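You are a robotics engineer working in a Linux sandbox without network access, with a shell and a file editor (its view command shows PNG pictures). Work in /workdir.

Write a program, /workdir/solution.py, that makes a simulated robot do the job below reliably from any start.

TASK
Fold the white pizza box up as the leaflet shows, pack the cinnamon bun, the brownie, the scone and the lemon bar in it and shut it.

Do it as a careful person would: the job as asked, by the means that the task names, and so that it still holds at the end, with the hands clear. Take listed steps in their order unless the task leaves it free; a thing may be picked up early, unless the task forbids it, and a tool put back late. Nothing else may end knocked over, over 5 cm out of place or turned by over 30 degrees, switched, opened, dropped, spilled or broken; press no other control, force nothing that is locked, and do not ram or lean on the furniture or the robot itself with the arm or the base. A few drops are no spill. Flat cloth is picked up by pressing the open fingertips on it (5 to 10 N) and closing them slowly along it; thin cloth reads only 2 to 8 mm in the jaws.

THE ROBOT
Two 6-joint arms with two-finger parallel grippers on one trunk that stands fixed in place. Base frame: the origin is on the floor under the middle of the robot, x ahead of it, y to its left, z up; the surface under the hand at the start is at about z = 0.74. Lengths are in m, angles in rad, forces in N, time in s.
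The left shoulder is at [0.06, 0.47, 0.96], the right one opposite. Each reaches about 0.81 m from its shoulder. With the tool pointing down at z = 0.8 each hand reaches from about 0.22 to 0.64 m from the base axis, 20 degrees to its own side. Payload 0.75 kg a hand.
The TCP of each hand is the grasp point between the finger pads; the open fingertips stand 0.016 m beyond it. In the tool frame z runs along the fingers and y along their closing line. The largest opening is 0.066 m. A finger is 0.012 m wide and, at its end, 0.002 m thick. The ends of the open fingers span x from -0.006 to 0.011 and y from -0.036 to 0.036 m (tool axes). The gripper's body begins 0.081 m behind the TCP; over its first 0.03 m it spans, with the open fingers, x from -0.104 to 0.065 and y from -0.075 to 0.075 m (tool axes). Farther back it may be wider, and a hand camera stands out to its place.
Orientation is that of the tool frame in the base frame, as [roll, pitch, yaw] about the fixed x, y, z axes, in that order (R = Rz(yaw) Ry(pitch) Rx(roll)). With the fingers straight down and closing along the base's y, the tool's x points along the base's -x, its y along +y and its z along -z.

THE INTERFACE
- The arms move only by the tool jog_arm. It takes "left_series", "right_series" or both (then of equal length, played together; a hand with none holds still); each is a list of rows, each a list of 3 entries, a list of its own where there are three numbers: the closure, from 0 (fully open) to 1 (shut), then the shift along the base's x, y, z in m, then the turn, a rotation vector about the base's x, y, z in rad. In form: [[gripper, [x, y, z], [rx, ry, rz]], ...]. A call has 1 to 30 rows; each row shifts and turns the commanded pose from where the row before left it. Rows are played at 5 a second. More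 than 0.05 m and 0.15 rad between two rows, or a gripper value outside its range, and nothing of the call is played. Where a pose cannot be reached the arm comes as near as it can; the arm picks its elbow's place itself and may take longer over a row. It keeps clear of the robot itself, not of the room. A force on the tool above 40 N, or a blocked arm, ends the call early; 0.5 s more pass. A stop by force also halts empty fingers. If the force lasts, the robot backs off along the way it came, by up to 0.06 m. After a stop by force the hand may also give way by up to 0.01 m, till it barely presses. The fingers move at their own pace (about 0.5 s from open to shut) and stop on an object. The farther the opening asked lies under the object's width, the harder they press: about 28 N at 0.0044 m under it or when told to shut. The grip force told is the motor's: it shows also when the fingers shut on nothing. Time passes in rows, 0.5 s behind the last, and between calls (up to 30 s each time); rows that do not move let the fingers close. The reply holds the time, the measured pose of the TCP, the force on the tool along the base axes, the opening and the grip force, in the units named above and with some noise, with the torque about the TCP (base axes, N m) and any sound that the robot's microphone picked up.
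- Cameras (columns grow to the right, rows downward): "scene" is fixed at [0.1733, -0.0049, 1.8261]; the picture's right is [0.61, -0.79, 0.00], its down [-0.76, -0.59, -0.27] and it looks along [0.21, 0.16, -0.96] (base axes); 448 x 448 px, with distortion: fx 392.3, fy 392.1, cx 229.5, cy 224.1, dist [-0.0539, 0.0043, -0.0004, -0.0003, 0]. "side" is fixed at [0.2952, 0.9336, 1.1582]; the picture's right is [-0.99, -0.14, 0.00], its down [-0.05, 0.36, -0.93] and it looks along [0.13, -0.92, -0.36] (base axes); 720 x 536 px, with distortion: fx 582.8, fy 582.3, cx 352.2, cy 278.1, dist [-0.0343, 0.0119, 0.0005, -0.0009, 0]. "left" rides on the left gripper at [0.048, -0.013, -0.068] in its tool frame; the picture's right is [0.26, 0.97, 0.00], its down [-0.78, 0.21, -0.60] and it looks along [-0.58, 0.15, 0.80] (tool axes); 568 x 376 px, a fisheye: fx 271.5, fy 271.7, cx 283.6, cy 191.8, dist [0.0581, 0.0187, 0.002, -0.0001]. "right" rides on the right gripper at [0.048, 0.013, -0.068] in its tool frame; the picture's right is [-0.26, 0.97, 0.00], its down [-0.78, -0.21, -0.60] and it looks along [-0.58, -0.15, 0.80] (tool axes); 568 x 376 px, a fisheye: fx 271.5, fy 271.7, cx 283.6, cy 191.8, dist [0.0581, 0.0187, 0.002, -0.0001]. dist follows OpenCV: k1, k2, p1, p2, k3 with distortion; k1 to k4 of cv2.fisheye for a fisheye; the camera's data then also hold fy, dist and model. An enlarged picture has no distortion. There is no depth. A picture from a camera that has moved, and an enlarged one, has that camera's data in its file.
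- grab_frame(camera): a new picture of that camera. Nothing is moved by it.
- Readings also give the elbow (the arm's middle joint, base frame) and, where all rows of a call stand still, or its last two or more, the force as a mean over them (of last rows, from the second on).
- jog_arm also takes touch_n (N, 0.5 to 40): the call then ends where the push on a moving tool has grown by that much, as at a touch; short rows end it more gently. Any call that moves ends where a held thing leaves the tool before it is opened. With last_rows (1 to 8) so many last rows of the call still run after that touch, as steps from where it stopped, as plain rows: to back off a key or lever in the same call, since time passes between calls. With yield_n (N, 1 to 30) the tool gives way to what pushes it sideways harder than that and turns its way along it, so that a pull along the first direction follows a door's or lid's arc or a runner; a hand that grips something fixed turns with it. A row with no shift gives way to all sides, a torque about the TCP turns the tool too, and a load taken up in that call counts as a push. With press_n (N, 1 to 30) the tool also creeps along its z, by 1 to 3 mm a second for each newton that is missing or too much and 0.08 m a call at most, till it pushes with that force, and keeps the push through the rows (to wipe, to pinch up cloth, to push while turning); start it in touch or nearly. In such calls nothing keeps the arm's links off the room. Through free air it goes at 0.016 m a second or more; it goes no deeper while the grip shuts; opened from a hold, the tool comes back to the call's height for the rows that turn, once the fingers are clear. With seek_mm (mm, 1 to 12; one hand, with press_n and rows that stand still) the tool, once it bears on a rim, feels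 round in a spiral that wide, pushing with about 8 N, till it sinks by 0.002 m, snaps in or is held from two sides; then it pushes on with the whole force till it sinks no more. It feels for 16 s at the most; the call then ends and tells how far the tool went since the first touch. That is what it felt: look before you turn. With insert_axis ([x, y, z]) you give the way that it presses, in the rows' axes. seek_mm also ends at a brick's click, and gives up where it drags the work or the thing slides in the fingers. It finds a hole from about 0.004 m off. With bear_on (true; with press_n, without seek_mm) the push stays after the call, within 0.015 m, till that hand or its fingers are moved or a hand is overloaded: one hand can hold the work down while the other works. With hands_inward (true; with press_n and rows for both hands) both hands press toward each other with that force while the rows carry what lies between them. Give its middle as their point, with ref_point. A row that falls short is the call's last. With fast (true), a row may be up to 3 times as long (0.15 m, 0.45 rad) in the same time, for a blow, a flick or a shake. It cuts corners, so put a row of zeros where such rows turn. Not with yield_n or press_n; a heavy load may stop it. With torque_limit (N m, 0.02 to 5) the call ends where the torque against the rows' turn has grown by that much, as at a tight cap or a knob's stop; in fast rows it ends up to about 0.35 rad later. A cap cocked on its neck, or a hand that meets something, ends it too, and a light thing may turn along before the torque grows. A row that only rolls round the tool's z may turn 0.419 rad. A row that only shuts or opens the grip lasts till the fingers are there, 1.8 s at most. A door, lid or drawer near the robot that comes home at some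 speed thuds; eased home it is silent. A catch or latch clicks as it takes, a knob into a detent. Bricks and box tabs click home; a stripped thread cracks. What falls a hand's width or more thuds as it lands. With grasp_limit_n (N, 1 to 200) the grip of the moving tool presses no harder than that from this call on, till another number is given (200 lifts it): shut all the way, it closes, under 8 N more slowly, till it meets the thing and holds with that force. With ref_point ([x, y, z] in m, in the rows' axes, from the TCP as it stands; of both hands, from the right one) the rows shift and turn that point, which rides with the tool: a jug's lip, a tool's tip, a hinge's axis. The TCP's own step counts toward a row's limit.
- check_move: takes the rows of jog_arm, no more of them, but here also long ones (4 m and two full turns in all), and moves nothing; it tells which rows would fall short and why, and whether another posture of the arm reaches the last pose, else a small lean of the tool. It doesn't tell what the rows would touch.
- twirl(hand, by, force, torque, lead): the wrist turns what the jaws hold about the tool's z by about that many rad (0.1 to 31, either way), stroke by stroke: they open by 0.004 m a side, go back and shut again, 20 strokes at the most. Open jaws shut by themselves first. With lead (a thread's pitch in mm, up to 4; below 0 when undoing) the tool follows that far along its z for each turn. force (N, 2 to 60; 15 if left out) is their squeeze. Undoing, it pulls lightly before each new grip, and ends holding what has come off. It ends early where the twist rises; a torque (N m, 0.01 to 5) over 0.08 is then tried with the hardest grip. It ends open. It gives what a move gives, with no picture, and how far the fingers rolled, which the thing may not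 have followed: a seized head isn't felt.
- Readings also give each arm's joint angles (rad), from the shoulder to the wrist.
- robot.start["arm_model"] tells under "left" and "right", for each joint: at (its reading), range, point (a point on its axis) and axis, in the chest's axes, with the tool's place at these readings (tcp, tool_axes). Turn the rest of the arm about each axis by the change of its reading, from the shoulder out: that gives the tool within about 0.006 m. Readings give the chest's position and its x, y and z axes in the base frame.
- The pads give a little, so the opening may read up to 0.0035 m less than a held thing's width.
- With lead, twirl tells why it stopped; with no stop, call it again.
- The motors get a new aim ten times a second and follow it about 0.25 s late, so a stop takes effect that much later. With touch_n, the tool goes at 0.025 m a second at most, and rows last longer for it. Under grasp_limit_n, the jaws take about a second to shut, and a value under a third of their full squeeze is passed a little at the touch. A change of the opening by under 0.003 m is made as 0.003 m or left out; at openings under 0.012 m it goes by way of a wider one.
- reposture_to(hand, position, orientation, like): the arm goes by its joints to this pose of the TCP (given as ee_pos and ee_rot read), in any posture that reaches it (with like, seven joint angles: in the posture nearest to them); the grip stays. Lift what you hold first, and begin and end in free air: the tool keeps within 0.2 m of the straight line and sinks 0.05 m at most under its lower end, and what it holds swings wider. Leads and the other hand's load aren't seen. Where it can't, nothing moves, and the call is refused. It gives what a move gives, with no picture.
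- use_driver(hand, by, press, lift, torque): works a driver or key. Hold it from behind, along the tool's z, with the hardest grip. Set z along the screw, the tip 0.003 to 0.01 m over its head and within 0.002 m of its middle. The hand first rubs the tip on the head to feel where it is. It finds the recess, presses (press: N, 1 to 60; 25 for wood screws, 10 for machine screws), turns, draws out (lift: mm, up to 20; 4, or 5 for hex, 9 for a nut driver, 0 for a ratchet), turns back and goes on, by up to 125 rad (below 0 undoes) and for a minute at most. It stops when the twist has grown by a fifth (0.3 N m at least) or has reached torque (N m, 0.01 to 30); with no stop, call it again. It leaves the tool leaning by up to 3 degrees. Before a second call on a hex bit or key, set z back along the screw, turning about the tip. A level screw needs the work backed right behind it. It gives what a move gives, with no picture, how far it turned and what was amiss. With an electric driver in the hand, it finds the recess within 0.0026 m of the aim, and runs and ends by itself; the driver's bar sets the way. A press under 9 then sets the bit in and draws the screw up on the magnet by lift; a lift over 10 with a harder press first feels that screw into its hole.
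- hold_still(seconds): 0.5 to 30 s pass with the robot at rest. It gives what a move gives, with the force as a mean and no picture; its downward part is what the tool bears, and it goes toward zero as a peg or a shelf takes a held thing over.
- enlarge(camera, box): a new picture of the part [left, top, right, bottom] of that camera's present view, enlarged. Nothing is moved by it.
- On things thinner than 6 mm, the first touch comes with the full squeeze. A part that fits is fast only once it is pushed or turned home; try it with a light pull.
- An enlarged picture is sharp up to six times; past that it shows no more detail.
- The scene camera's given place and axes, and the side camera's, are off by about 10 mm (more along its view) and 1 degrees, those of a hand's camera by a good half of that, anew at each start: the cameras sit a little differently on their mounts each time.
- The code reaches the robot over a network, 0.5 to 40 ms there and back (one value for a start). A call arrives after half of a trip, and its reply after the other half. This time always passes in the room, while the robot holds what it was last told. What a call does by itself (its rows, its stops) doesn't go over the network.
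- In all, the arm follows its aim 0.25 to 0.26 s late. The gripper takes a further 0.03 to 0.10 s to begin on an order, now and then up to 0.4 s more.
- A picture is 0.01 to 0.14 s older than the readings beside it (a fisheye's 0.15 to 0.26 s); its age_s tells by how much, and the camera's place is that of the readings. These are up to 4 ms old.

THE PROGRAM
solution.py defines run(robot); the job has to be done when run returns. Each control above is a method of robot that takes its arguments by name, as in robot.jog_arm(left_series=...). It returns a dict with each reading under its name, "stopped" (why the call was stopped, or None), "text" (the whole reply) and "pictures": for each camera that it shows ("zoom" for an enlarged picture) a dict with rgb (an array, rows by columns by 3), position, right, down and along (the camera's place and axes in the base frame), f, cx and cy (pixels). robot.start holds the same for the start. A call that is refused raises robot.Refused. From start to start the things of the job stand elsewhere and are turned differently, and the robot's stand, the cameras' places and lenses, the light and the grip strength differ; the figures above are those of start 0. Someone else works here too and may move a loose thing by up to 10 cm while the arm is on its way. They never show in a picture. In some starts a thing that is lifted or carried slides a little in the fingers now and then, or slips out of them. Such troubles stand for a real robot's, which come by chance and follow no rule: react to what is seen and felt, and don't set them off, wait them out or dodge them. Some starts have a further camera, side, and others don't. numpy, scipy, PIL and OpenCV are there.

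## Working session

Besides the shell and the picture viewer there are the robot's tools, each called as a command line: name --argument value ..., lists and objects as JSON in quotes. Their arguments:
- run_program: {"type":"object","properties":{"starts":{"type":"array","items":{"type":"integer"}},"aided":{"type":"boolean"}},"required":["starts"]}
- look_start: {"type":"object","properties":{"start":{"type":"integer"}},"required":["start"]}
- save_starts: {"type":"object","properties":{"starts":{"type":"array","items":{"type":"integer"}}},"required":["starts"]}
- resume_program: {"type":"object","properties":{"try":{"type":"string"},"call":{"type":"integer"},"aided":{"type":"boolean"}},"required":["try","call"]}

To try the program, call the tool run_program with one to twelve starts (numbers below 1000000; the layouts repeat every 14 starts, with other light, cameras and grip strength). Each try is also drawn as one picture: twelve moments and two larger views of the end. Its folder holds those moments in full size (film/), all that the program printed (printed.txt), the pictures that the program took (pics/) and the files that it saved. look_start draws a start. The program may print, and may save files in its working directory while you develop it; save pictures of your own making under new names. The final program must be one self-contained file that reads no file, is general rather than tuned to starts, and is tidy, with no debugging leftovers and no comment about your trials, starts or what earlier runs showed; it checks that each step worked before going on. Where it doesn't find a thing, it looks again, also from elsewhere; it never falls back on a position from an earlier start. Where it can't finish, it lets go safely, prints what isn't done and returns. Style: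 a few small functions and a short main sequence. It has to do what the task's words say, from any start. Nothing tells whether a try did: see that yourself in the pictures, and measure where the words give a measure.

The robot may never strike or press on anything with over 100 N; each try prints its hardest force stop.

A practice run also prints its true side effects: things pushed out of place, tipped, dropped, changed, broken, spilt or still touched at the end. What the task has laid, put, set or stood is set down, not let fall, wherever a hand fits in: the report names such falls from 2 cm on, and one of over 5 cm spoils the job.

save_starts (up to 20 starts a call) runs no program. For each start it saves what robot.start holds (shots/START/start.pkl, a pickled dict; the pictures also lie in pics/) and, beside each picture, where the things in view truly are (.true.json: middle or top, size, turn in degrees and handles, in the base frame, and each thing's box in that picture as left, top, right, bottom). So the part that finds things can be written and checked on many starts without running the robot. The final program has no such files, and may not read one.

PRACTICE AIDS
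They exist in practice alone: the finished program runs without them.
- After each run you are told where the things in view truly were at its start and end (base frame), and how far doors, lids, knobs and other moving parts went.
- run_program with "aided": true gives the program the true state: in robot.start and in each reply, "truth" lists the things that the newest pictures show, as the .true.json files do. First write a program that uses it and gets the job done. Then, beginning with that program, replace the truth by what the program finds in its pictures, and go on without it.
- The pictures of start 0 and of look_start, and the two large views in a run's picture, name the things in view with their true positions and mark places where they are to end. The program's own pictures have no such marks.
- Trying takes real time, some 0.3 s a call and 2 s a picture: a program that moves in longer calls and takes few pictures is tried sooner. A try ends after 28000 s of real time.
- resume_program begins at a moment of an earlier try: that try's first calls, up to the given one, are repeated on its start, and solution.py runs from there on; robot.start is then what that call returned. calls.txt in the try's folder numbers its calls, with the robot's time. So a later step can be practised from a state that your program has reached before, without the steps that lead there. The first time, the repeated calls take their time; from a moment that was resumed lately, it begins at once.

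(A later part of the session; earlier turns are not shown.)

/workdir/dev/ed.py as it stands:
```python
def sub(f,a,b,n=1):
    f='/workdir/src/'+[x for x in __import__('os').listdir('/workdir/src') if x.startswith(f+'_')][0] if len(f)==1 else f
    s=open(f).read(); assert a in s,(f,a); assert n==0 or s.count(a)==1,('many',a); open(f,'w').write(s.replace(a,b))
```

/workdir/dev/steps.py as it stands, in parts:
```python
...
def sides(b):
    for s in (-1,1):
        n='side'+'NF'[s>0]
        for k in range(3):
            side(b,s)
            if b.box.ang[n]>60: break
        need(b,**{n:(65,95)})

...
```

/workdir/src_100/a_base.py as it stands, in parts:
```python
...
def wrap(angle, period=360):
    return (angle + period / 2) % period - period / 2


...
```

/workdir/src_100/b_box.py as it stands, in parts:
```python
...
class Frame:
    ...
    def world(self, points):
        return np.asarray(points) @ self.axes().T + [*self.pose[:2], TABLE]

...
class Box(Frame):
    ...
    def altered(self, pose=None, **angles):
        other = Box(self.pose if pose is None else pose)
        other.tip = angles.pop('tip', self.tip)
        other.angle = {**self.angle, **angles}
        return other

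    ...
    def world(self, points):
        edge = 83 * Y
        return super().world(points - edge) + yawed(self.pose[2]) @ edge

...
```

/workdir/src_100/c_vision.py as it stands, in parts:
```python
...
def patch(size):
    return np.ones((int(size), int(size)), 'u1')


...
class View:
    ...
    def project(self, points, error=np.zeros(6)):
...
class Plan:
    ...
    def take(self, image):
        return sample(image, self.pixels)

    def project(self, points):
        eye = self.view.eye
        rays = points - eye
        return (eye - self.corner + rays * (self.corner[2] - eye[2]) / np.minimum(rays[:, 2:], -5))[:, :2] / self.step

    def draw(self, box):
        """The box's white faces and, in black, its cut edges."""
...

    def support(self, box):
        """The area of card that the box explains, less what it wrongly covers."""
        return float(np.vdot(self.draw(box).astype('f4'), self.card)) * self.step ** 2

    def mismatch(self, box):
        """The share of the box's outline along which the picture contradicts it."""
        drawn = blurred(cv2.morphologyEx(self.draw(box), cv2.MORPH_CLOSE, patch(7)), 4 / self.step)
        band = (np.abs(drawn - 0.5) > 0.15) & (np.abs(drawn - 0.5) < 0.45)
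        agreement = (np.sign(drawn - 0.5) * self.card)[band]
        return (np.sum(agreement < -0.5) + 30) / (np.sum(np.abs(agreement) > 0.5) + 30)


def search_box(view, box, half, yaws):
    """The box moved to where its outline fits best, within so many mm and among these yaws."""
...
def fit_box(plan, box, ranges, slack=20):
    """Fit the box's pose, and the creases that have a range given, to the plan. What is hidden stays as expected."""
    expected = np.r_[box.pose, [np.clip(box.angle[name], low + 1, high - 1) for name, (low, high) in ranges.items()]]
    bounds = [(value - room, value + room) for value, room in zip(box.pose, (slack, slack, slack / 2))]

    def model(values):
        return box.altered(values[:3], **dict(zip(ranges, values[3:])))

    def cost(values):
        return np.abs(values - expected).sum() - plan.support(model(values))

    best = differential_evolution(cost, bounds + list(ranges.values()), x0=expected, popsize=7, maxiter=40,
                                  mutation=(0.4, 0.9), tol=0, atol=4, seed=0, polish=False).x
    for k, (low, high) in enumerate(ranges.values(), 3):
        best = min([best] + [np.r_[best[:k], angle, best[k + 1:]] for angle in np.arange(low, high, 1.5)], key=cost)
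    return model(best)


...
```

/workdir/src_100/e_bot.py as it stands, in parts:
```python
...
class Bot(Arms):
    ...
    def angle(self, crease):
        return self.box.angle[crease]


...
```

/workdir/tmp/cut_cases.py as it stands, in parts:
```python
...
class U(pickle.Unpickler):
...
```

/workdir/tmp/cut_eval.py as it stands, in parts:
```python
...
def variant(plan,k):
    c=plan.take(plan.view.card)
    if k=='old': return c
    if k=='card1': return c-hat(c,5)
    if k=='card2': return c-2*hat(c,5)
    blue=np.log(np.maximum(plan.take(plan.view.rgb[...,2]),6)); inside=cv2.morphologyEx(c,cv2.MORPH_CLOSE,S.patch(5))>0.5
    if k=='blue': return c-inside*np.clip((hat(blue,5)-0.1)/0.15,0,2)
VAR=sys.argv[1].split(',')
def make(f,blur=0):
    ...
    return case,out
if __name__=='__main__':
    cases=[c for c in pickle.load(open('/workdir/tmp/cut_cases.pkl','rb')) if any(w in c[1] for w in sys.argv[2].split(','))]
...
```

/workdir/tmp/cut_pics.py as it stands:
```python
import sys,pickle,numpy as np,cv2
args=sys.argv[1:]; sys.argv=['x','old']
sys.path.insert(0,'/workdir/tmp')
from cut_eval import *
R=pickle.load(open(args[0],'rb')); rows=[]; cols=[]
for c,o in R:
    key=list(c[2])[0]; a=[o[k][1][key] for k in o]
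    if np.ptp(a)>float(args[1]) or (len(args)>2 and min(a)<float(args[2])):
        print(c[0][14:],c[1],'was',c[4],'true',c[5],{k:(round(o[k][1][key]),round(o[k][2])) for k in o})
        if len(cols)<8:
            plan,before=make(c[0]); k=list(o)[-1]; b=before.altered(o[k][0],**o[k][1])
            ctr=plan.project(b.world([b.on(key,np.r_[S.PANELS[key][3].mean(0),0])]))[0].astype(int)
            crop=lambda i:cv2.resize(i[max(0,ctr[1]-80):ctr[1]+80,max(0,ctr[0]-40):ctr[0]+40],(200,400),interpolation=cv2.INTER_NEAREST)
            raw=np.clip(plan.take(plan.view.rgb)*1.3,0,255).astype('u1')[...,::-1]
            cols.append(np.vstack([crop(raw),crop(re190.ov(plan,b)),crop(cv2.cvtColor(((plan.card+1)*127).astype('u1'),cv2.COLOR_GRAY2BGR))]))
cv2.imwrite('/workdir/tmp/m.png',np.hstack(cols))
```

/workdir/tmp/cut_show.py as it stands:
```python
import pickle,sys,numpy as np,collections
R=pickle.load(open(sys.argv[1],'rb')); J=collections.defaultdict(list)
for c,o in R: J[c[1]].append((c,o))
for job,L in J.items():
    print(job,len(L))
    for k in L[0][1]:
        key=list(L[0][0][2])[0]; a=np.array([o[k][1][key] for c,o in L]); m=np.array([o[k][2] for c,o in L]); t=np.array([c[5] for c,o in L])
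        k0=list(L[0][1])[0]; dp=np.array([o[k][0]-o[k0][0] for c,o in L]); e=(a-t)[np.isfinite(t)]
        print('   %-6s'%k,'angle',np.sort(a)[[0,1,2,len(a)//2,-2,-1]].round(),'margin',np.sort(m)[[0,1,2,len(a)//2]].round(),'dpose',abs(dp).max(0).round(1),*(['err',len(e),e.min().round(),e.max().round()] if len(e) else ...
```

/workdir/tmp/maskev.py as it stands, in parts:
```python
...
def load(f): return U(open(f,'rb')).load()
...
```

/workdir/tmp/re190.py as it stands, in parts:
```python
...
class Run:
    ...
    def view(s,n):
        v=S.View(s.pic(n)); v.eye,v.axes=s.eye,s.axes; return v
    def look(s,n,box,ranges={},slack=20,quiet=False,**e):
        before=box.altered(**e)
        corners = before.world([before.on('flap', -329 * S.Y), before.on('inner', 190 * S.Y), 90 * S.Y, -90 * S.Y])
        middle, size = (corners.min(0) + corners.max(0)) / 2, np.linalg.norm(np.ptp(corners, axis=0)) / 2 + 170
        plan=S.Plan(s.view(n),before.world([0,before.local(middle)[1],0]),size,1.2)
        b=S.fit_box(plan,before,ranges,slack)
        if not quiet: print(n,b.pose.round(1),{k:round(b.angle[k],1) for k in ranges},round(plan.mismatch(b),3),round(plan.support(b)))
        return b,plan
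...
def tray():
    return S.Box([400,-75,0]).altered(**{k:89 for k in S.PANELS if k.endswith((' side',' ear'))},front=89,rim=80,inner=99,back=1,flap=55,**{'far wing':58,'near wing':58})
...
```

View /workdir/tmp/m.png

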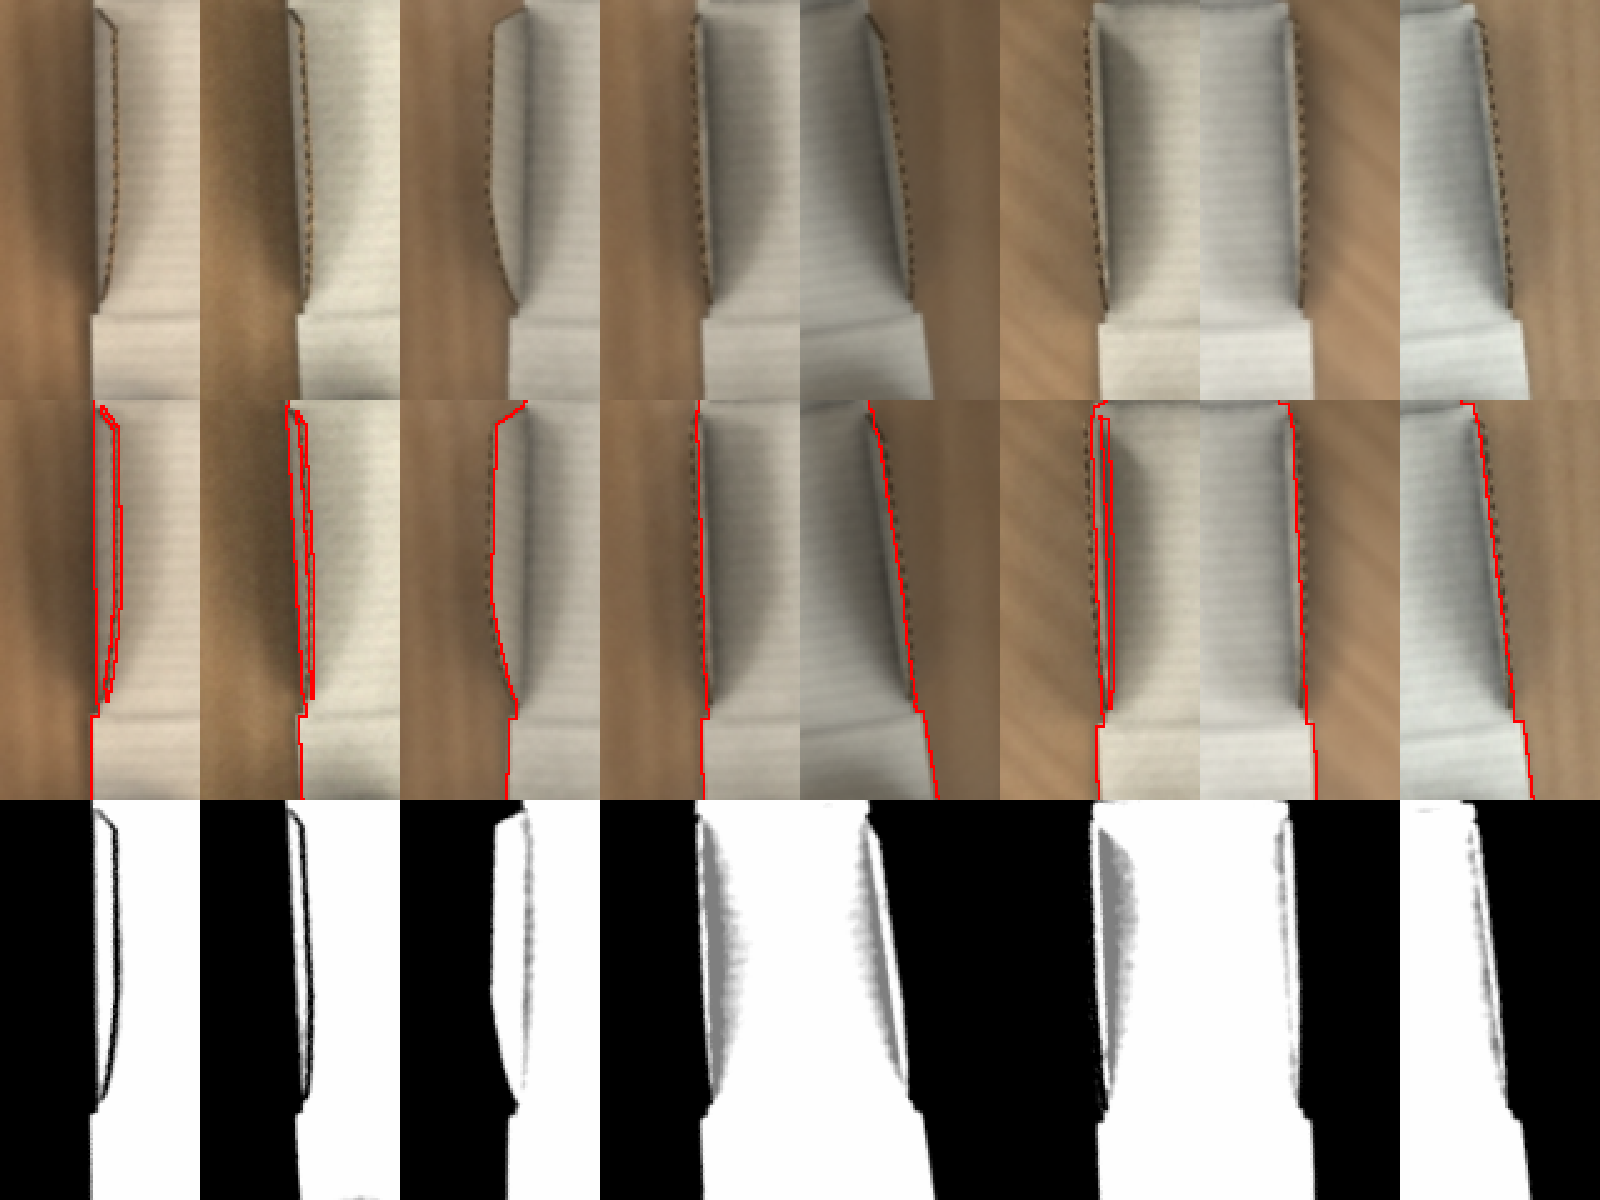

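```bash
cd /workdir && python3 - <<'E'
import sys; sys.path.insert(0,'dev')
from ed import sub
sub('tmp/cut_eval.py',"    if k=='blue':","""    warm=cv2.morphologyEx(plan.take(plan.view.warmth),cv2.MORPH_TOPHAT,S.patch(5))
    if k=='warm': return c-inside*np.clip((warm-0.05)/0.06,0,2)
    if k=='warm2': return c-inside*np.clip((warm-0.06)/0.1,0,1.5)
    if k=='warm3': return np.minimum(c,1-inside*np.clip((warm-0.05)/0.04,0,3))
    if k=='blue':""")
E
cat > tmp/cut190.py <<'E'
import sys; sys.argv=['x','old']; sys.path.insert(0,'/workdir/tmp')
from cut_eval import *
ims=[]
for run,first,ns,name,known in (('100_start190','551_zoom',('566_zoom',),'far wing',{}),('100_start186',None,(),'near wing',{'far wing':98})):
    R=re190.Run(run)
    if not first:
        z=[n for n in R.names if n.endswith('zoom')]; print(z[-75:-25]); continue
    b=S.search_box(R.view(first),re190.tray().altered(**known),100,range(-20,20,2)); b,_=R.look(first,b,{'far wing':(0,100),'near wing':(0,100),'flap':(0,100),'back':(0,20)})
    for n in ns:
        _,plan=R.look(n,b); rg={name:(30,115),'back':(0,20)}
        for k in ('old','card1','blue','warm','warm2','warm3'):
            plan.card=variant(plan,k).astype('f4'); o=S.fit_box(plan,b.altered(**{name:90}),rg); s=plan.support(o)
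            print(k,round(o.angle[name]),round(s-max(plan.support(o.altered(**{name:a})) for a in np.arange(30,115,2) if abs(a-o.angle[name])>7)))
            h=len(plan.card)//2; ims.append(cv2.resize(np.clip((plan.card+2)*85,0,255).astype('u1')[h-190:h+150,h-80:h+80],None,fx=1.6,fy=1.6,interpolation=cv2.INTER_NEAREST))
cv2.imwrite('/workdir/tmp/m.png',np.hstack(ims))
E
python3 tmp/cut190.py
```

```text
551_zoom [383.3 -68.   -0.9] {'far wing': np.float64(63.0), 'near wing': np.float64(63.0), 'flap': np.float64(55.0), 'back': np.float64(1.9)} 0.006 57327
566_zoom [382.1 -68.5  -1.4] {} 0.078 53448
old 83 72
card1 100 363
blue 102 456
warm 100 484
warm2 100 269
warm3 102 301
['195_zoom', '211_zoom', '213_zoom', '222_zoom', '224_zoom', '229_zoom', '232_zoom', '247_zoom', '250_zoom', '265_zoom', '267_zoom', '276_zoom', '278_zoom', '285_zoom', '287_zoom', '301_zoom', '314_zoom', '315_zoom', '317_zoom', '330_zoom', '332_zoom', '342_zoom', '344_zoom', '355_zoom', '357_zoom', '370_zoom', '372_zoom', '376_zoom', '379_zoom', '386_zoom', '388_zoom', '392_zoom', '395_zoom', '402_zoom', '404_zoom', '408_zoom', '411_zoom', '418_zoom', '420_zoom', '424_zoom', '427_zoom', '434_zoom', '437_zoom', '449_zoom', '450_zoom', '453_zoom', '458_zoom', '459_zoom', '460_zoom', '471_zoom']
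```

View /workdir/tmp/m.png

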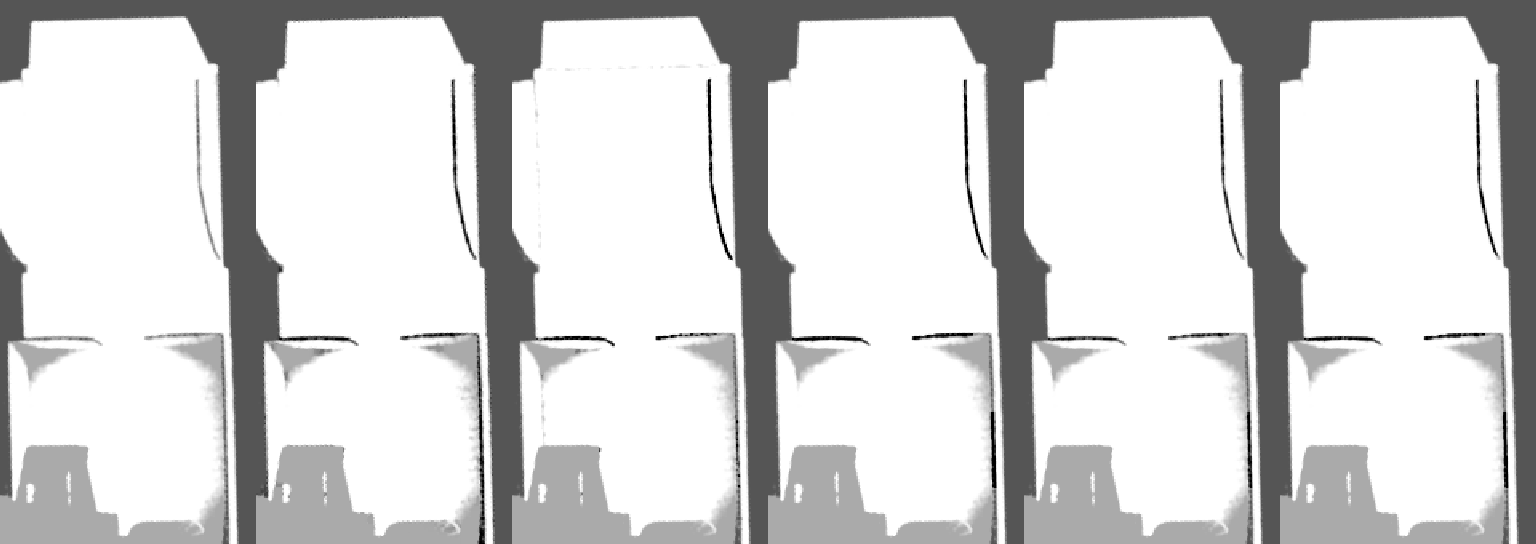

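```bash
cd /workdir && time python3 tmp/cut_eval.py old,warm crease tmp/cut1.pkl && python3 tmp/cut_show.py tmp/cut1.pkl; BLUR=1.0 python3 tmp/cut_eval.py old,card1,blue,warm crease tmp/cut2.pkl && python3 tmp/cut_show.py tmp/cut2.pkl;  python3 tmp/cut_pics.py tmp/cut1.pkl 4
```

```text
crease the far wing 34
   old    angle [ 86.  90.  90.  98. 103. 104.] margin [  6.  10.  17. 294.] dpose [0. 0. 0.]
   warm   angle [ 89.  90.  92.  98. 103. 103.] margin [ 15.  16.  78. 364.] dpose [0.7 0.6 0.3]
crease the near wing 34
   old    angle [78. 84. 86. 90. 94. 94.] margin [ 18.  22.  33. 176.] dpose [0. 0. 0.]
   warm   angle [78. 85. 87. 91. 94. 94.] margin [ 14.  16.  20. 464.] dpose [0.6 0.8 0.3]
crease the far wing 34
   old    angle [ 84.  87.  88.  97. 102. 104.] margin [  8.   8.  22. 277.] dpose [0. 0. 0.]
   card1  angle [ 89.  90.  91.  98. 107. 111.] margin [  8.  26.  35. 307.] dpose [0.9 1.  0.3]
   blue   angle [ 86.  88.  89.  97. 104. 105.] margin [  4.   5.  26. 325.] dpose [0.6 0.8 0.3]
   warm   angle [ 89.  90.  90.  98. 102. 104.] margin [  6.   7.   8. 280.] dpose [0.7 0.9 0.3]
crease the near wing 34
   old    angle [75. 78. 78. 90. 94. 96.] margin [ 2. 11. 16. 90.] dpose [0. 0. 0.]
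   card1  angle [ 78.  84.  87.  90. 104. 104.] margin [ 10.  22.  38. 290.] dpose [0.7 0.9 0.4]
   blue   angle [78. 84. 86. 91. 94. 94.] margin [ 16.  20.  26. 190.] dpose [0.6 0.8 0.4]
   warm   angle [78. 84. 86. 91. 94. 96.] margin [  4.  36.  51. 173.] dpose [0.7 0.9 0.3]
070_start64/p093.pkl crease the far wing was 84.0 true nan {'old': (86, 6), 'warm': (100, 449)}
real	1m40.646s
user	3m16.258s
sys	0m0.794s
```

```bash
cd /workdir && (python3 tmp/cut_eval.py old,warm fold,raise,roll,turn,stand,shut tmp/cut3.pkl && python3 tmp/cut_show.py tmp/cut3.pkl && python3 tmp/cut_pics.py tmp/cut3.pkl 4) > tmp/cut3.txt 2>&1; cat tmp/cut3.txt
```

```text
Still running in the background as job /tmp/bash_jobs.1000/2c5bb3fdf16d (pid 25654).
```

```bash
cd /workdir; cat /tmp/bash_jobs.1000/2c5bb3fdf16d/rc 2>/dev/null; ps aux | grep cut_eval | grep -v grep | head -3; cat tmp/cut3.txt
```

```text
0
fold the near side wall 44
   old    angle [75. 75. 77. 88. 92. 92.] margin [-188.   36.   57.  701.] dpose [0. 0. 0.] err 42 -15.0 1.0
   warm   angle [80. 82. 87. 89. 92. 92.] margin [  62.  424.  443. 1153.] dpose [0.4 0.5 0.2] err 42 -12.0 2.0
fold the far side wall 41
   old    angle [ 7. 86. 86. 88. 91. 91.] margin [ 179.  340.  508. 1581.] dpose [0. 0. 0.]
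   warm   angle [ 2. 85. 86. 88. 91. 91.] margin [ 179.  603.  666. 1585.] dpose [0.5 0.5 0.2]
fold the far back ear 40
   old    angle [-20.  87.  88.  91.  93.  93.] margin [-27.   0.  33. 124.] dpose [0. 0. 0.] err 40 -3.0 1.0
   warm   angle [-20.  87.  88.  91.  93.  93.] margin [188. 205. 228. 314.] dpose [0.8 0.6 0.2] err 40 -2.0 2.0
fold the near back ear 39
   old    angle [88. 89. 89. 91. 92. 92.] margin [-33.  13.  32. 104.] dpose [0. 0. 0.] err 39 -3.0 1.0
   warm   angle [89. 89. 89. 91. 93. 93.] margin [152. 154. 162. 291.] dpose [0.6 0.5 0.2] err 39 -2.0 2.0
fold the far front ear 39
   old    angle [90. 90. 90. 92. 93. 97.] margin [ -4.  -1.  48. 127.] dpose [0. 0. 0.]
   warm   angle [90. 90. 90. 92. 93. 93.] margin [ 68.  90. 116. 252.] dpose [0.7 0.9 0.2]
fold the near front ear 39
   old    angle [89. 90. 90. 92. 94. 95.] margin [ 36.  37.  53. 110.] dpose [0. 0. 0.]
   warm   angle [89. 90. 90. 92. 94. 94.] margin [103. 142. 144. 288.] dpose [0.6 0.5 0.2]
raise the front wall 39
   old    angle [51. 51. 51. 52. 52. 52.] margin [1021. 1034. 1082. 1555.] dpose [0. 0. 0.] err 39 1.0 2.0
   warm   angle [51. 51. 51. 52. 52. 52.] margin [ 925. 1032. 1082. 1548.] dpose [0.7 0.5 0.3] err 39 1.0 2.0
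roll the front wall over 38
   old    angle [79. 87. 87. 89. 94. 96.] margin [ 75. 131. 150. 370.] dpose [0. 0. 0.] err 1 3.0 3.0
   warm   angle [87. 87. 88. 90. 95. 97.] margin [131. 351. 372. 798.] dpose [4.7 1.1 1. ] err 1 3.0 3.0
raise the back wall 36
   old    angle [38. 39. 39. 40. 40. 41.] margin [1424. 1662. 1929. 4250.] dpose [0. 0. 0.] err 36 -1.0 2.0
   warm   angle [38. 39. 39. 40. 41. 41.] margin [1453. 1790. 1999. 4186.] dpose [0.7 0.8 0.3] err 36 -1.0 2.0
turn the far wing in 36
   old    angle [62. 62. 62. 64. 65. 67.] margin [311. 330. 332. 492.] dpose [0. 0. 0.]
   warm   angle [62. 62. 62. 64. 66. 67.] margin [291. 328. 345. 470.] dpose [0.7 0.6 0.3]
turn the near wing in 34
   old    angle [61. 62. 62. 63. 66. 66.] margin [ -9.  10.  73. 466.] dpose [0. 0. 0.]
   warm   angle [61. 61. 61. 63. 66. 67.] margin [ -5.  68.  79. 485.] dpose [0.6 1.4 0.4]
turn the flap in 34
   old    angle [55. 55. 55. 57. 58. 60.] margin [217. 304. 308. 482.] dpose [0. 0. 0.]
   warm   angle [55. 55. 55. 57. 60. 60.] margin [148. 304. 326. 495.] dpose [0.7 0.4 0.3]
shut the lid 31
   old    angle [73. 88. 90. 96. 99. 99.] margin [ -1.   3.   7. 270.] dpose [0. 0. 0.] err 2 18.0 44.0
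   warm   angle [65. 92. 92. 95. 99. 99.] margin [  0.   2.  11. 460.] dpose [6.3 1.1 0.4] err 2 10.0 44.0
stand the lid up 20
   old    angle [38. 39. 40. 42. 43. 44.] margin [1970. 2363. 2440. 3500.] dpose [0. 0. 0.] err 20 -2.0 3.0
   warm   angle [38. 38. 38. 42. 43. 44.] margin [1913. 2427. 2676. 3824.] dpose [1.2 7.7 0.3] err 20 -2.0 3.0
061_start20/p048.pkl fold the far side wall was 6.0 true nan {'old': (7, 179), 'warm': (2, 179)}
062_start30/p104.pkl shut the lid was 37.0 true 55.0 {'old': (73, 270), 'warm': (65, 210)}
063_start41/p039.pkl fold the near side wall was 75.0 true 90.0 {'old': (75, 181), 'warm': (88, 601)}
063_start44/p043.pkl fold the near side wall was 77.0 true 90.0 {'old': (77, 92), 'warm': (90, 1434)}
064_start41/p039.pkl fold the near side wall was 74.0 true 90.0 {'old': (75, 36), 'warm': (87, 443)}
067_start36/p042.pkl fold the near side wall was 80.0 true 89.0 {'old': (80, -188), 'warm': (88, 1153)}
067_start45/p039.pkl fold the near side wall was 85.0 true 90.0 {'old': (85, 464), 'warm': (90, 1327)}
067_start49/p059.pkl roll the front wall over was 79.0 true nan {'old': (79, 75), 'warm': (89, 500)}
068_start53/p039.pkl fold the near side wall was 87.0 true 89.0 {'old': (87, 386), 'warm': (82, 674)}
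069_start54/p041.pkl fold the near side wall was 78.0 true 90.0 {'old': (78, 124), 'warm': (88, 830)}
070_start54/p041.pkl fold the near side wall was 78.0 true 91.0 {'old': (78, 210), 'warm': (89, 1052)}
070_start65/p067.pkl roll the front wall over was 91.0 true nan {'old': (90, 806), 'warm': (95, 1181)}
070_start80/p151.pkl shut the lid was 88.0 true nan {'old': (88, 119), 'warm': (92, 664)}
```

```bash
cd /workdir && cat > tmp/cut_pose.py <<'E'
import sys,pickle,numpy as np
a=sys.argv[1]; sys.argv=['x','old']; sys.path.insert(0,'/workdir/tmp')
from cut_eval import *
np.set_printoptions(precision=1,suppress=True)
for c,o in pickle.load(open(a,'rb')):
    d=o['warm'][0]-o['old'][0]
    if abs(d[:2]).max()>1.3:
        p=U(open(c[0],'rb')).load(); B={t['name']:t for t in p['truth']}.get('white pizza box')
        t=None if B is None else np.array([1000*B['centre'][0],1000*B['centre'][1],S.wrap(B['yaw']-180)])
        plan,before=make(c[0]); sup={}
        for k in o:
            plan.card=variant(plan,k).astype('f4'); sup[k]=[round(plan.support(before.altered(o[j][0],**o[j][1]))) for j in o]
        print(c[0][14:],c[1],'true',t,'before',p['box'].pose,{k:(o[k][0],np.array(list(o[k][1].values()))) for k in o},sup)
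E
python3 tmp/cut_pose.py tmp/cut3.pkl
```

```text
063_start41/p064.pkl turn the near wing in true [386. -57.  -7.] before [391.3 -64.   -7.5] {'old': (array([388.6, -61.2,  -7.8]), array([61.5, 34.8])), 'warm': (array([388.5, -62.5,  -7.8]), array([60.7, 35.2]))} {'old': [48331, 48259], 'warm': [48086, 48171]}
066_start23/p150.pkl shut the lid true [385. -28.  -3.] before [384.  -28.6  -2.5] {'old': (array([380. , -28.3,  -2.8]), array([99. , 89.3, 84.7])), 'warm': (array([381.8, -29. ,  -2.4]), array([97.5, 89.9, 85.5]))} {'old': [25144, 25106], 'warm': [22666, 22723]}
067_start46/p080.pkl stand the lid up true [405. -64.  -5.] before [399.2 -66.9  -4.7] {'old': (array([401.3, -65.1,  -4.7]), array([41.6])), 'warm': (array([401.7, -57.4,  -4.6]), array([38.4]))} {'old': [43830, 43442], 'warm': [43048, 43132]}
068_start51/p090.pkl stand the lid up true [400. -65. -10.] before [396.3 -65.6 -10.2] {'old': (array([398.2, -57.7,  -9.9]), array([39.1])), 'warm': (array([397.1, -64.2,  -9.8]), array([42.7]))} {'old': [40801, 41149], 'warm': [40204, 41000]}
068_start53/p059.pkl roll the front wall over true [409. -68.   0.] before [411.4 -73.2   0. ] {'old': (array([413. , -71. ,  -0.9]), array([87.7, 92.3])), 'warm': (array([411.6, -71.5,  -0.6]), array([89., 90.]))} {'old': [67789, 67811], 'warm': [67668, 67765]}
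069_start55/p058.pkl roll the front wall over true [409. -74.   0.] before [411.6 -79.9  -0. ] {'old': (array([415.2, -78.2,  -0.9]), array([87.3, 94. ])), 'warm': (array([413.4, -77.8,  -0.5]), array([86.8, 92.5]))} {'old': [68469, 68480], 'warm': [68397, 68424]}
069_start61/p079.pkl stand the lid up true [408. -60.  -7.] before [407.8 -61.7  -6.4] {'old': (array([410.6, -60.4,  -6.4]), array([40.9])), 'warm': (array([411.5, -53.4,  -6.4]), array([38.3]))} {'old': [41876, 41849], 'warm': [41590, 41627]}
070_start65/p067.pkl roll the front wall over true [384. -92.   1.] before [383.7 -94.6   1.3] {'old': (array([381.5, -91.3,   0.7]), array([90.4, 88.2])), 'warm': (array([376.9, -91.2,   1.8]), array([95.3, 85. ]))} {'old': [69446, 68816], 'warm': [68610, 68540]}
070_start65/p125.pkl shut the lid true [387. -21.  -1.] before [384.2 -21.2  -0.9] {'old': (array([384.6, -21.2,  -1. ]), array([93.2, 89.5, 84.9])), 'warm': (array([378.3, -21.2,  -0.6]), array([95.3, 89.6, 81.1]))} {'old': [26226, 25503], 'warm': [20585, 21096]}
```

```bash
cd /workdir && cat > tmp/cut65.py <<'E'
import sys; sys.argv=['x','old']; sys.path.insert(0,'/workdir/tmp')
from cut_eval import *
cols=[]
for f in ('070_start65/p067.pkl','070_start65/p125.pkl','068_start53/p039.pkl'):
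    plan,b=make('/workdir/runs/'+f); c=plan.project(b.world([[0,0,0]]))[0].astype(int)
    crop=lambda i:cv2.resize(i[c[1]-110:c[1]+110,c[0]-110:c[0]+110],None,fx=2,fy=2,interpolation=cv2.INTER_NEAREST)
    g=lambda x:cv2.cvtColor(np.clip((x+2)*85,0,255).astype('u1'),cv2.COLOR_GRAY2BGR)
    cols.append(np.hstack([crop(np.clip(plan.take(plan.view.rgb)*1.3,0,255).astype('u1')[...,::-1]),crop(g(variant(plan,'old'))),crop(g(variant(plan,'warm')))]))
cv2.imwrite('/workdir/tmp/m.png',np.vstack(cols))
E
python3 tmp/cut65.py
```

```text
(no output)
```

View /workdir/tmp/m.png

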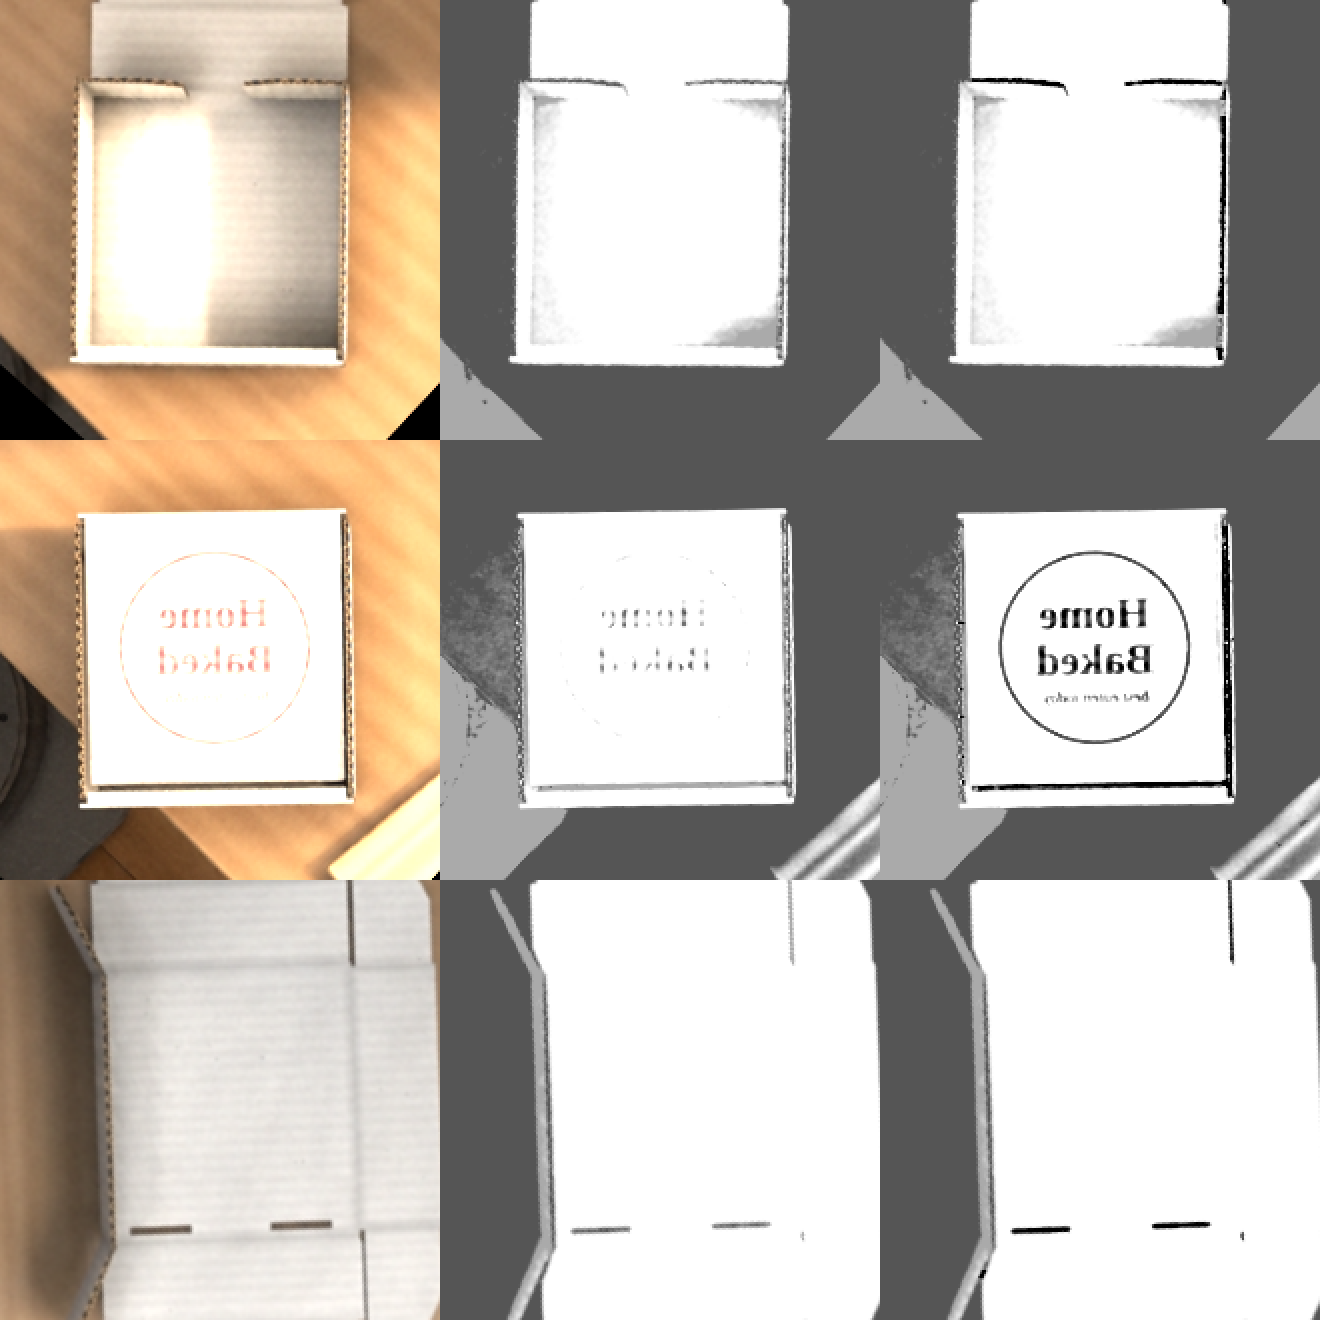

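```bash
cd /workdir && python3 - <<'E'
import sys; sys.path.insert(0,'dev')
from ed import sub
p='src/c_vision.py'
sub(p,'''    def support(self, box):
        """The area of card that the box explains, less what it wrongly covers."""
        return float(np.vdot(self.draw(box).astype('f4'), self.card)) * self.step ** 2
''','''    def cut_edges(self):
        """How strongly each spot shows a thin brown line with card on both sides."""
        lines = cv2.morphologyEx(self.take(self.view.warmth), cv2.MORPH_TOPHAT, patch(5))
        return np.clip((lines - 0.05) / 0.06, 0, 2) * (cv2.morphologyEx(self.card, cv2.MORPH_CLOSE, patch(5)) > 0.5)

    def support(self, box, card):
        """The area of card that the box explains, less what it wrongly covers."""
        return float(np.vdot(self.draw(box).astype('f4'), card)) * self.step ** 2
''')
sub(p,'''    def cost(values):
        return np.abs(values - expected).sum() - plan.support(model(values))
''','''    def cost(values, card=plan.card):
        return np.abs(values - expected).sum() - plan.support(model(values), card)
''')
sub(p,'''    for k, (low, high) in enumerate(ranges.values(), 3):
        best = min([best] + [np.r_[best[:k], angle, best[k + 1:]] for angle in np.arange(low, high, 1.5)], key=cost)
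''','''    by_edges = partial(cost, card=plan.card - plan.cut_edges())
    for k, (low, high) in enumerate(ranges.values(), 3):
        turned = [np.r_[best[:k], angle, best[k + 1:]] for angle in np.arange(low, high, 1.5)]
        best = min([best] + turned, key=by_edges)
''')
E
grep -n "support(" src/*.py dev/suffix.py; python3 dev/build.py clean; md5sum solution.py
cat > tmp/cut_sweep.py <<'E'
import sys,pickle,numpy as np
args=sys.argv[1:]; sys.argv=['x','old']; sys.path.insert(0,'/workdir/tmp')
from cut_eval import *
class Res: pass
def one(co):
    c,o=co; f,job,rg,slack,was,true=c; plan,before=make(f,float(os.environ.get('BLUR',0))); key=list(rg)[0]
    r=Res(); r.x=np.r_[o['old'][0],list(o['old'][1].values())]; S.differential_evolution=lambda *a,**k:r
    b=S.fit_box(plan,before,rg,slack); card=plan.card-plan.cut_edges(); s=plan.support(b,card)
    rival=max(plan.support(b.altered(**{key:a}),card) for a in np.arange(*rg[key],2) if abs(a-b.angle[key])>7)
    return c,{'old':o['old'],'new':(b.pose,{n:b.angle[n] for n in rg},s-rival)}
if __name__=='__main__':
    R=sum((pickle.load(open(a,'rb')) for a in args[1:]),[])
    with Pool(2) as P: R=P.map(one,R,1)
    pickle.dump(R,open(args[0],'wb'))
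    for c,o in R:
        d={n:(round(o['old'][1][n]),round(o['new'][1][n])) for n in c[2] if abs(o['old'][1][n]-o['new'][1][n])>4}
        if d: print(c[0][14:],c[1],'true',c[5],d)
E
time python3 tmp/cut_sweep.py tmp/cut4.pkl tmp/cut1.pkl tmp/cut3.pkl; python3 tmp/cut_show.py tmp/cut4.pkl | grep -v "^   old"; BLUR=1.0 python3 tmp/cut_sweep.py tmp/cut5.pkl tmp/cut2.pkl; python3 tmp/cut_show.py tmp/cut5.pkl
```

```text
src/c_vision.py:125:    def support(self, box, card):
src/c_vision.py:158:        return np.abs(values - expected).sum() - plan.support(model(values), card)
96b6a34248485cfd9c5cd58f367e23a0  solution.py
070_start64/p093.pkl crease the far wing true nan {'far wing': (86, 99)}
063_start41/p039.pkl fold the near side wall true 90.0 {'near side': (75, 88), 'near front ear': (-24, -30), 'near back ear': (-22, -27)}
063_start41/p046.pkl fold the near back ear true 91.0 {'near side': (78, 86)}
063_start44/p043.pkl fold the near side wall true 90.0 {'near side': (77, 90), 'near front ear': (-22, -28)}
063_start44/p050.pkl fold the near back ear true 91.0 {'near side': (77, 87)}
063_start44/p056.pkl fold the near front ear true nan {'near side': (76, 87)}
064_start41/p039.pkl fold the near side wall true 90.0 {'near side': (75, 87)}
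064_start41/p046.pkl fold the near back ear true 91.0 {'near side': (78, 86)}
067_start36/p042.pkl fold the near side wall true 89.0 {'near side': (80, 88)}
067_start45/p039.pkl fold the near side wall true 90.0 {'near side': (85, 90)}
067_start49/p054.pkl fold the near front ear true nan {'near side': (79, 87)}
067_start49/p059.pkl roll the front wall over true nan {'near side': (79, 90)}
068_start51/p059.pkl fold the far front ear true nan {'far front ear': (97, 93)}
068_start52/p089.pkl fold the near side wall true nan {'near front ear': (-3, -26)}
069_start54/p041.pkl fold the near side wall true 90.0 {'near side': (78, 88), 'near back ear': (-22, -27)}
069_start55/p108.pkl shut the lid true nan {'flap': (86, 78)}
070_start54/p041.pkl fold the near side wall true 91.0 {'near side': (78, 90), 'near front ear': (-3, -32), 'near back ear': (-22, -28)}
070_start54/p050.pkl fold the near back ear true 90.0 {'near side': (79, 87)}
070_start65/p048.pkl fold the far side wall true nan {'far front ear': (-26, -2)}
070_start80/p061.pkl fold the far side wall true nan {'far back ear': (-28, -22)}
crease the far wing 34
   new    angle [ 90.  90.  92.  98. 103. 104.] margin [ 10.  17.  92. 366.] dpose [0. 0. 0.]
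crease the near wing 34
   new    angle [78. 84. 86. 90. 94. 94.] margin [ 17.  18.  22. 440.] dpose [0. 0. 0.]
fold the near side wall 44
   new    angle [78. 86. 87. 88. 92. 92.] margin [  97.  375.  401. 1177.] dpose [0. 0. 0.] err 42 -14.0 1.0
fold the far side wall 41
   new    angle [ 7. 86. 86. 88. 91. 91.] margin [ 182.  514.  587. 1584.] dpose [0. 0. 0.]
fold the far back ear 40
   new    angle [-20.  87.  88.  91.  93.  93.] margin [173. 194. 229. 301.] dpose [0. 0. 0.] err 40 -3.0 1.0
fold the near back ear 39
   new    angle [88. 89. 89. 91. 92. 92.] margin [139. 149. 165. 289.] dpose [0. 0. 0.] err 39 -3.0 2.0
fold the far front ear 39
   new    angle [90. 90. 90. 92. 93. 93.] margin [ 42.  86. 114. 246.] dpose [0. 0. 0.]
fold the near front ear 39
   new    angle [89. 90. 90. 92. 94. 94.] margin [121. 136. 138. 257.] dpose [0. 0. 0.]
raise the front wall 39
   new    angle [51. 51. 51. 52. 52. 52.] margin [1034. 1042. 1082. 1555.] dpose [0. 0. 0.] err 39 1.0 2.0
roll the front wall over 38
   new    angle [87. 87. 88. 90. 94. 96.] margin [131. 376. 388. 775.] dpose [0. 0. 0.] err 1 3.0 3.0
raise the back wall 36
   new    angle [38. 39. 39. 40. 40. 41.] margin [1427. 1662. 1928. 4265.] dpose [0. 0. 0.] err 36 -1.0 2.0
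turn the far wing in 36
   new    angle [62. 62. 62. 64. 65. 67.] margin [312. 330. 332. 492.] dpose [0. 0. 0.]
turn the near wing in 34
   new    angle [61. 62. 62. 63. 66. 66.] margin [ -9.  45.  73. 466.] dpose [0. 0. 0.]
turn the flap in 34
   new    angle [55. 55. 55. 57. 58. 60.] margin [217. 304. 308. 482.] dpose [0. 0. 0.]
shut the lid 31
   new    angle [73. 88. 90. 95. 99. 99.] margin [ -1.   3.   5. 383.] dpose [0. 0. 0.] err 2 18.0 44.0
stand the lid up 20
   new    angle [38. 39. 40. 42. 43. 44.] margin [1881. 2326. 2439. 3622.] dpose [0. 0. 0.] err 20 -2.0 3.0
063_start41/p069.pkl crease the near wing true nan {'near wing': (78, 87)}
063_start44/p071.pkl crease the near wing true nan {'near wing': (75, 87)}
064_start41/p075.pkl crease the near wing true nan {'near wing': (78, 88)}
064_start42/p080.pkl crease the near wing true nan {'near wing': (83, 87)}
066_start23/p107.pkl crease the far wing true nan {'far wing': (88, 96)}
067_start49/p075.pkl crease the near wing true nan {'near wing': (78, 92)}
069_start58/p083.pkl crease the near wing true nan {'near wing': (80, 93)}
070_start54/p083.pkl crease the near wing true nan {'near wing': (78, 93)}
070_start64/p093.pkl crease the far wing true nan {'far wing': (84, 100)}
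070_start80/p100.pkl crease the far wing true nan {'far wing': (87, 98)}
crease the far wing 34
   old    angle [ 84.  87.  88.  97. 102. 104.] margin [  8.   8.  22. 277.] dpose [0. 0. 0.]
   new    angle [ 88.  88.  90.  98. 102. 104.] margin [ -1.   2.   8. 277.] dpose [0. 0. 0.]
crease the near wing 34
   old    angle [75. 78. 78. 90. 94. 96.] margin [ 2. 11. 16. 90.] dpose [0. 0. 0.]
   new    angle [78. 84. 87. 91. 94. 96.] margin [ 17.  23.  52. 192.] dpose [0. 0. 0.]
real	1m1.996s
user	1m53.817s
sys	0m7.457s
```

```bash
cd /workdir && cat > tmp/cut6.py <<'E'
import sys; sys.argv=['x','old']; sys.path.insert(0,'/workdir/tmp')
from cut_eval import *
cols=[]
for c,o in pickle.load(open('/workdir/tmp/cut4.pkl','rb')):
    key=list(c[2])[0]
    if abs(o['new'][1][key]-c[5])>8:
        print(c[0][14:],c[1],c[4:],o['new'])
        plan,b=make(c[0]); b=b.altered(o['new'][0],**o['new'][1]); k=plan.project(b.world([[0,0,0]]))[0].astype(int); print(plan.view.eye,plan.mismatch(b))
        crop=lambda i:cv2.resize(i[k[1]-120:k[1]+120,k[0]-120:k[0]+120],None,fx=1.6,fy=1.6,interpolation=cv2.INTER_NEAREST)
        g=lambda x:cv2.cvtColor(np.clip((x+2)*85,0,255).astype('u1'),cv2.COLOR_GRAY2BGR)
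        cols.append(np.hstack([crop(np.clip(plan.take(plan.view.rgb)*1.3,0,255).astype('u1')[...,::-1]),crop(re190.ov(plan,b)),crop(g(plan.card-plan.cut_edges()))]))
cv2.imwrite('/workdir/tmp/m.png',np.vstack(cols))
E
python3 tmp/cut6.py
```

```text
062_start30/p104.pkl shut the lid (37.0, 55.0) (array([380.60149556,   5.20021152,  25.13443325]), {'lid': np.float64(72.86356771758498), 'back': np.float64(69.57994485860519), 'flap': np.float64(1.5)}, 275.05230468750005)
[ 171.58868188   32.0615668  1836.3876452 ] 0.3987496602337592
063_start41/p105.pkl shut the lid (63.0, 54.0) (array([374.06645012,  80.43489638,  45.30187033]), {'lid': np.float64(97.5), 'back': np.float64(88.0), 'flap': np.float64(82.5)}, 114.98238281249996)
[  56.98373298 -191.72501126 2053.05665663] 0.4201637666325486
070_start38/p067.pkl fold the near side wall (78.0, 92.0) (array([ 404.71319035, -128.38964745,   -5.32695893]), {'near side': np.float64(78.46129925040489), 'near front ear': np.float64(-3.062441495550459), 'near back ear': np.float64(0.0)}, 96.80624999999418)
[ 150.53471892 -126.0938807  1743.26650938] 0.018068257863038145
```

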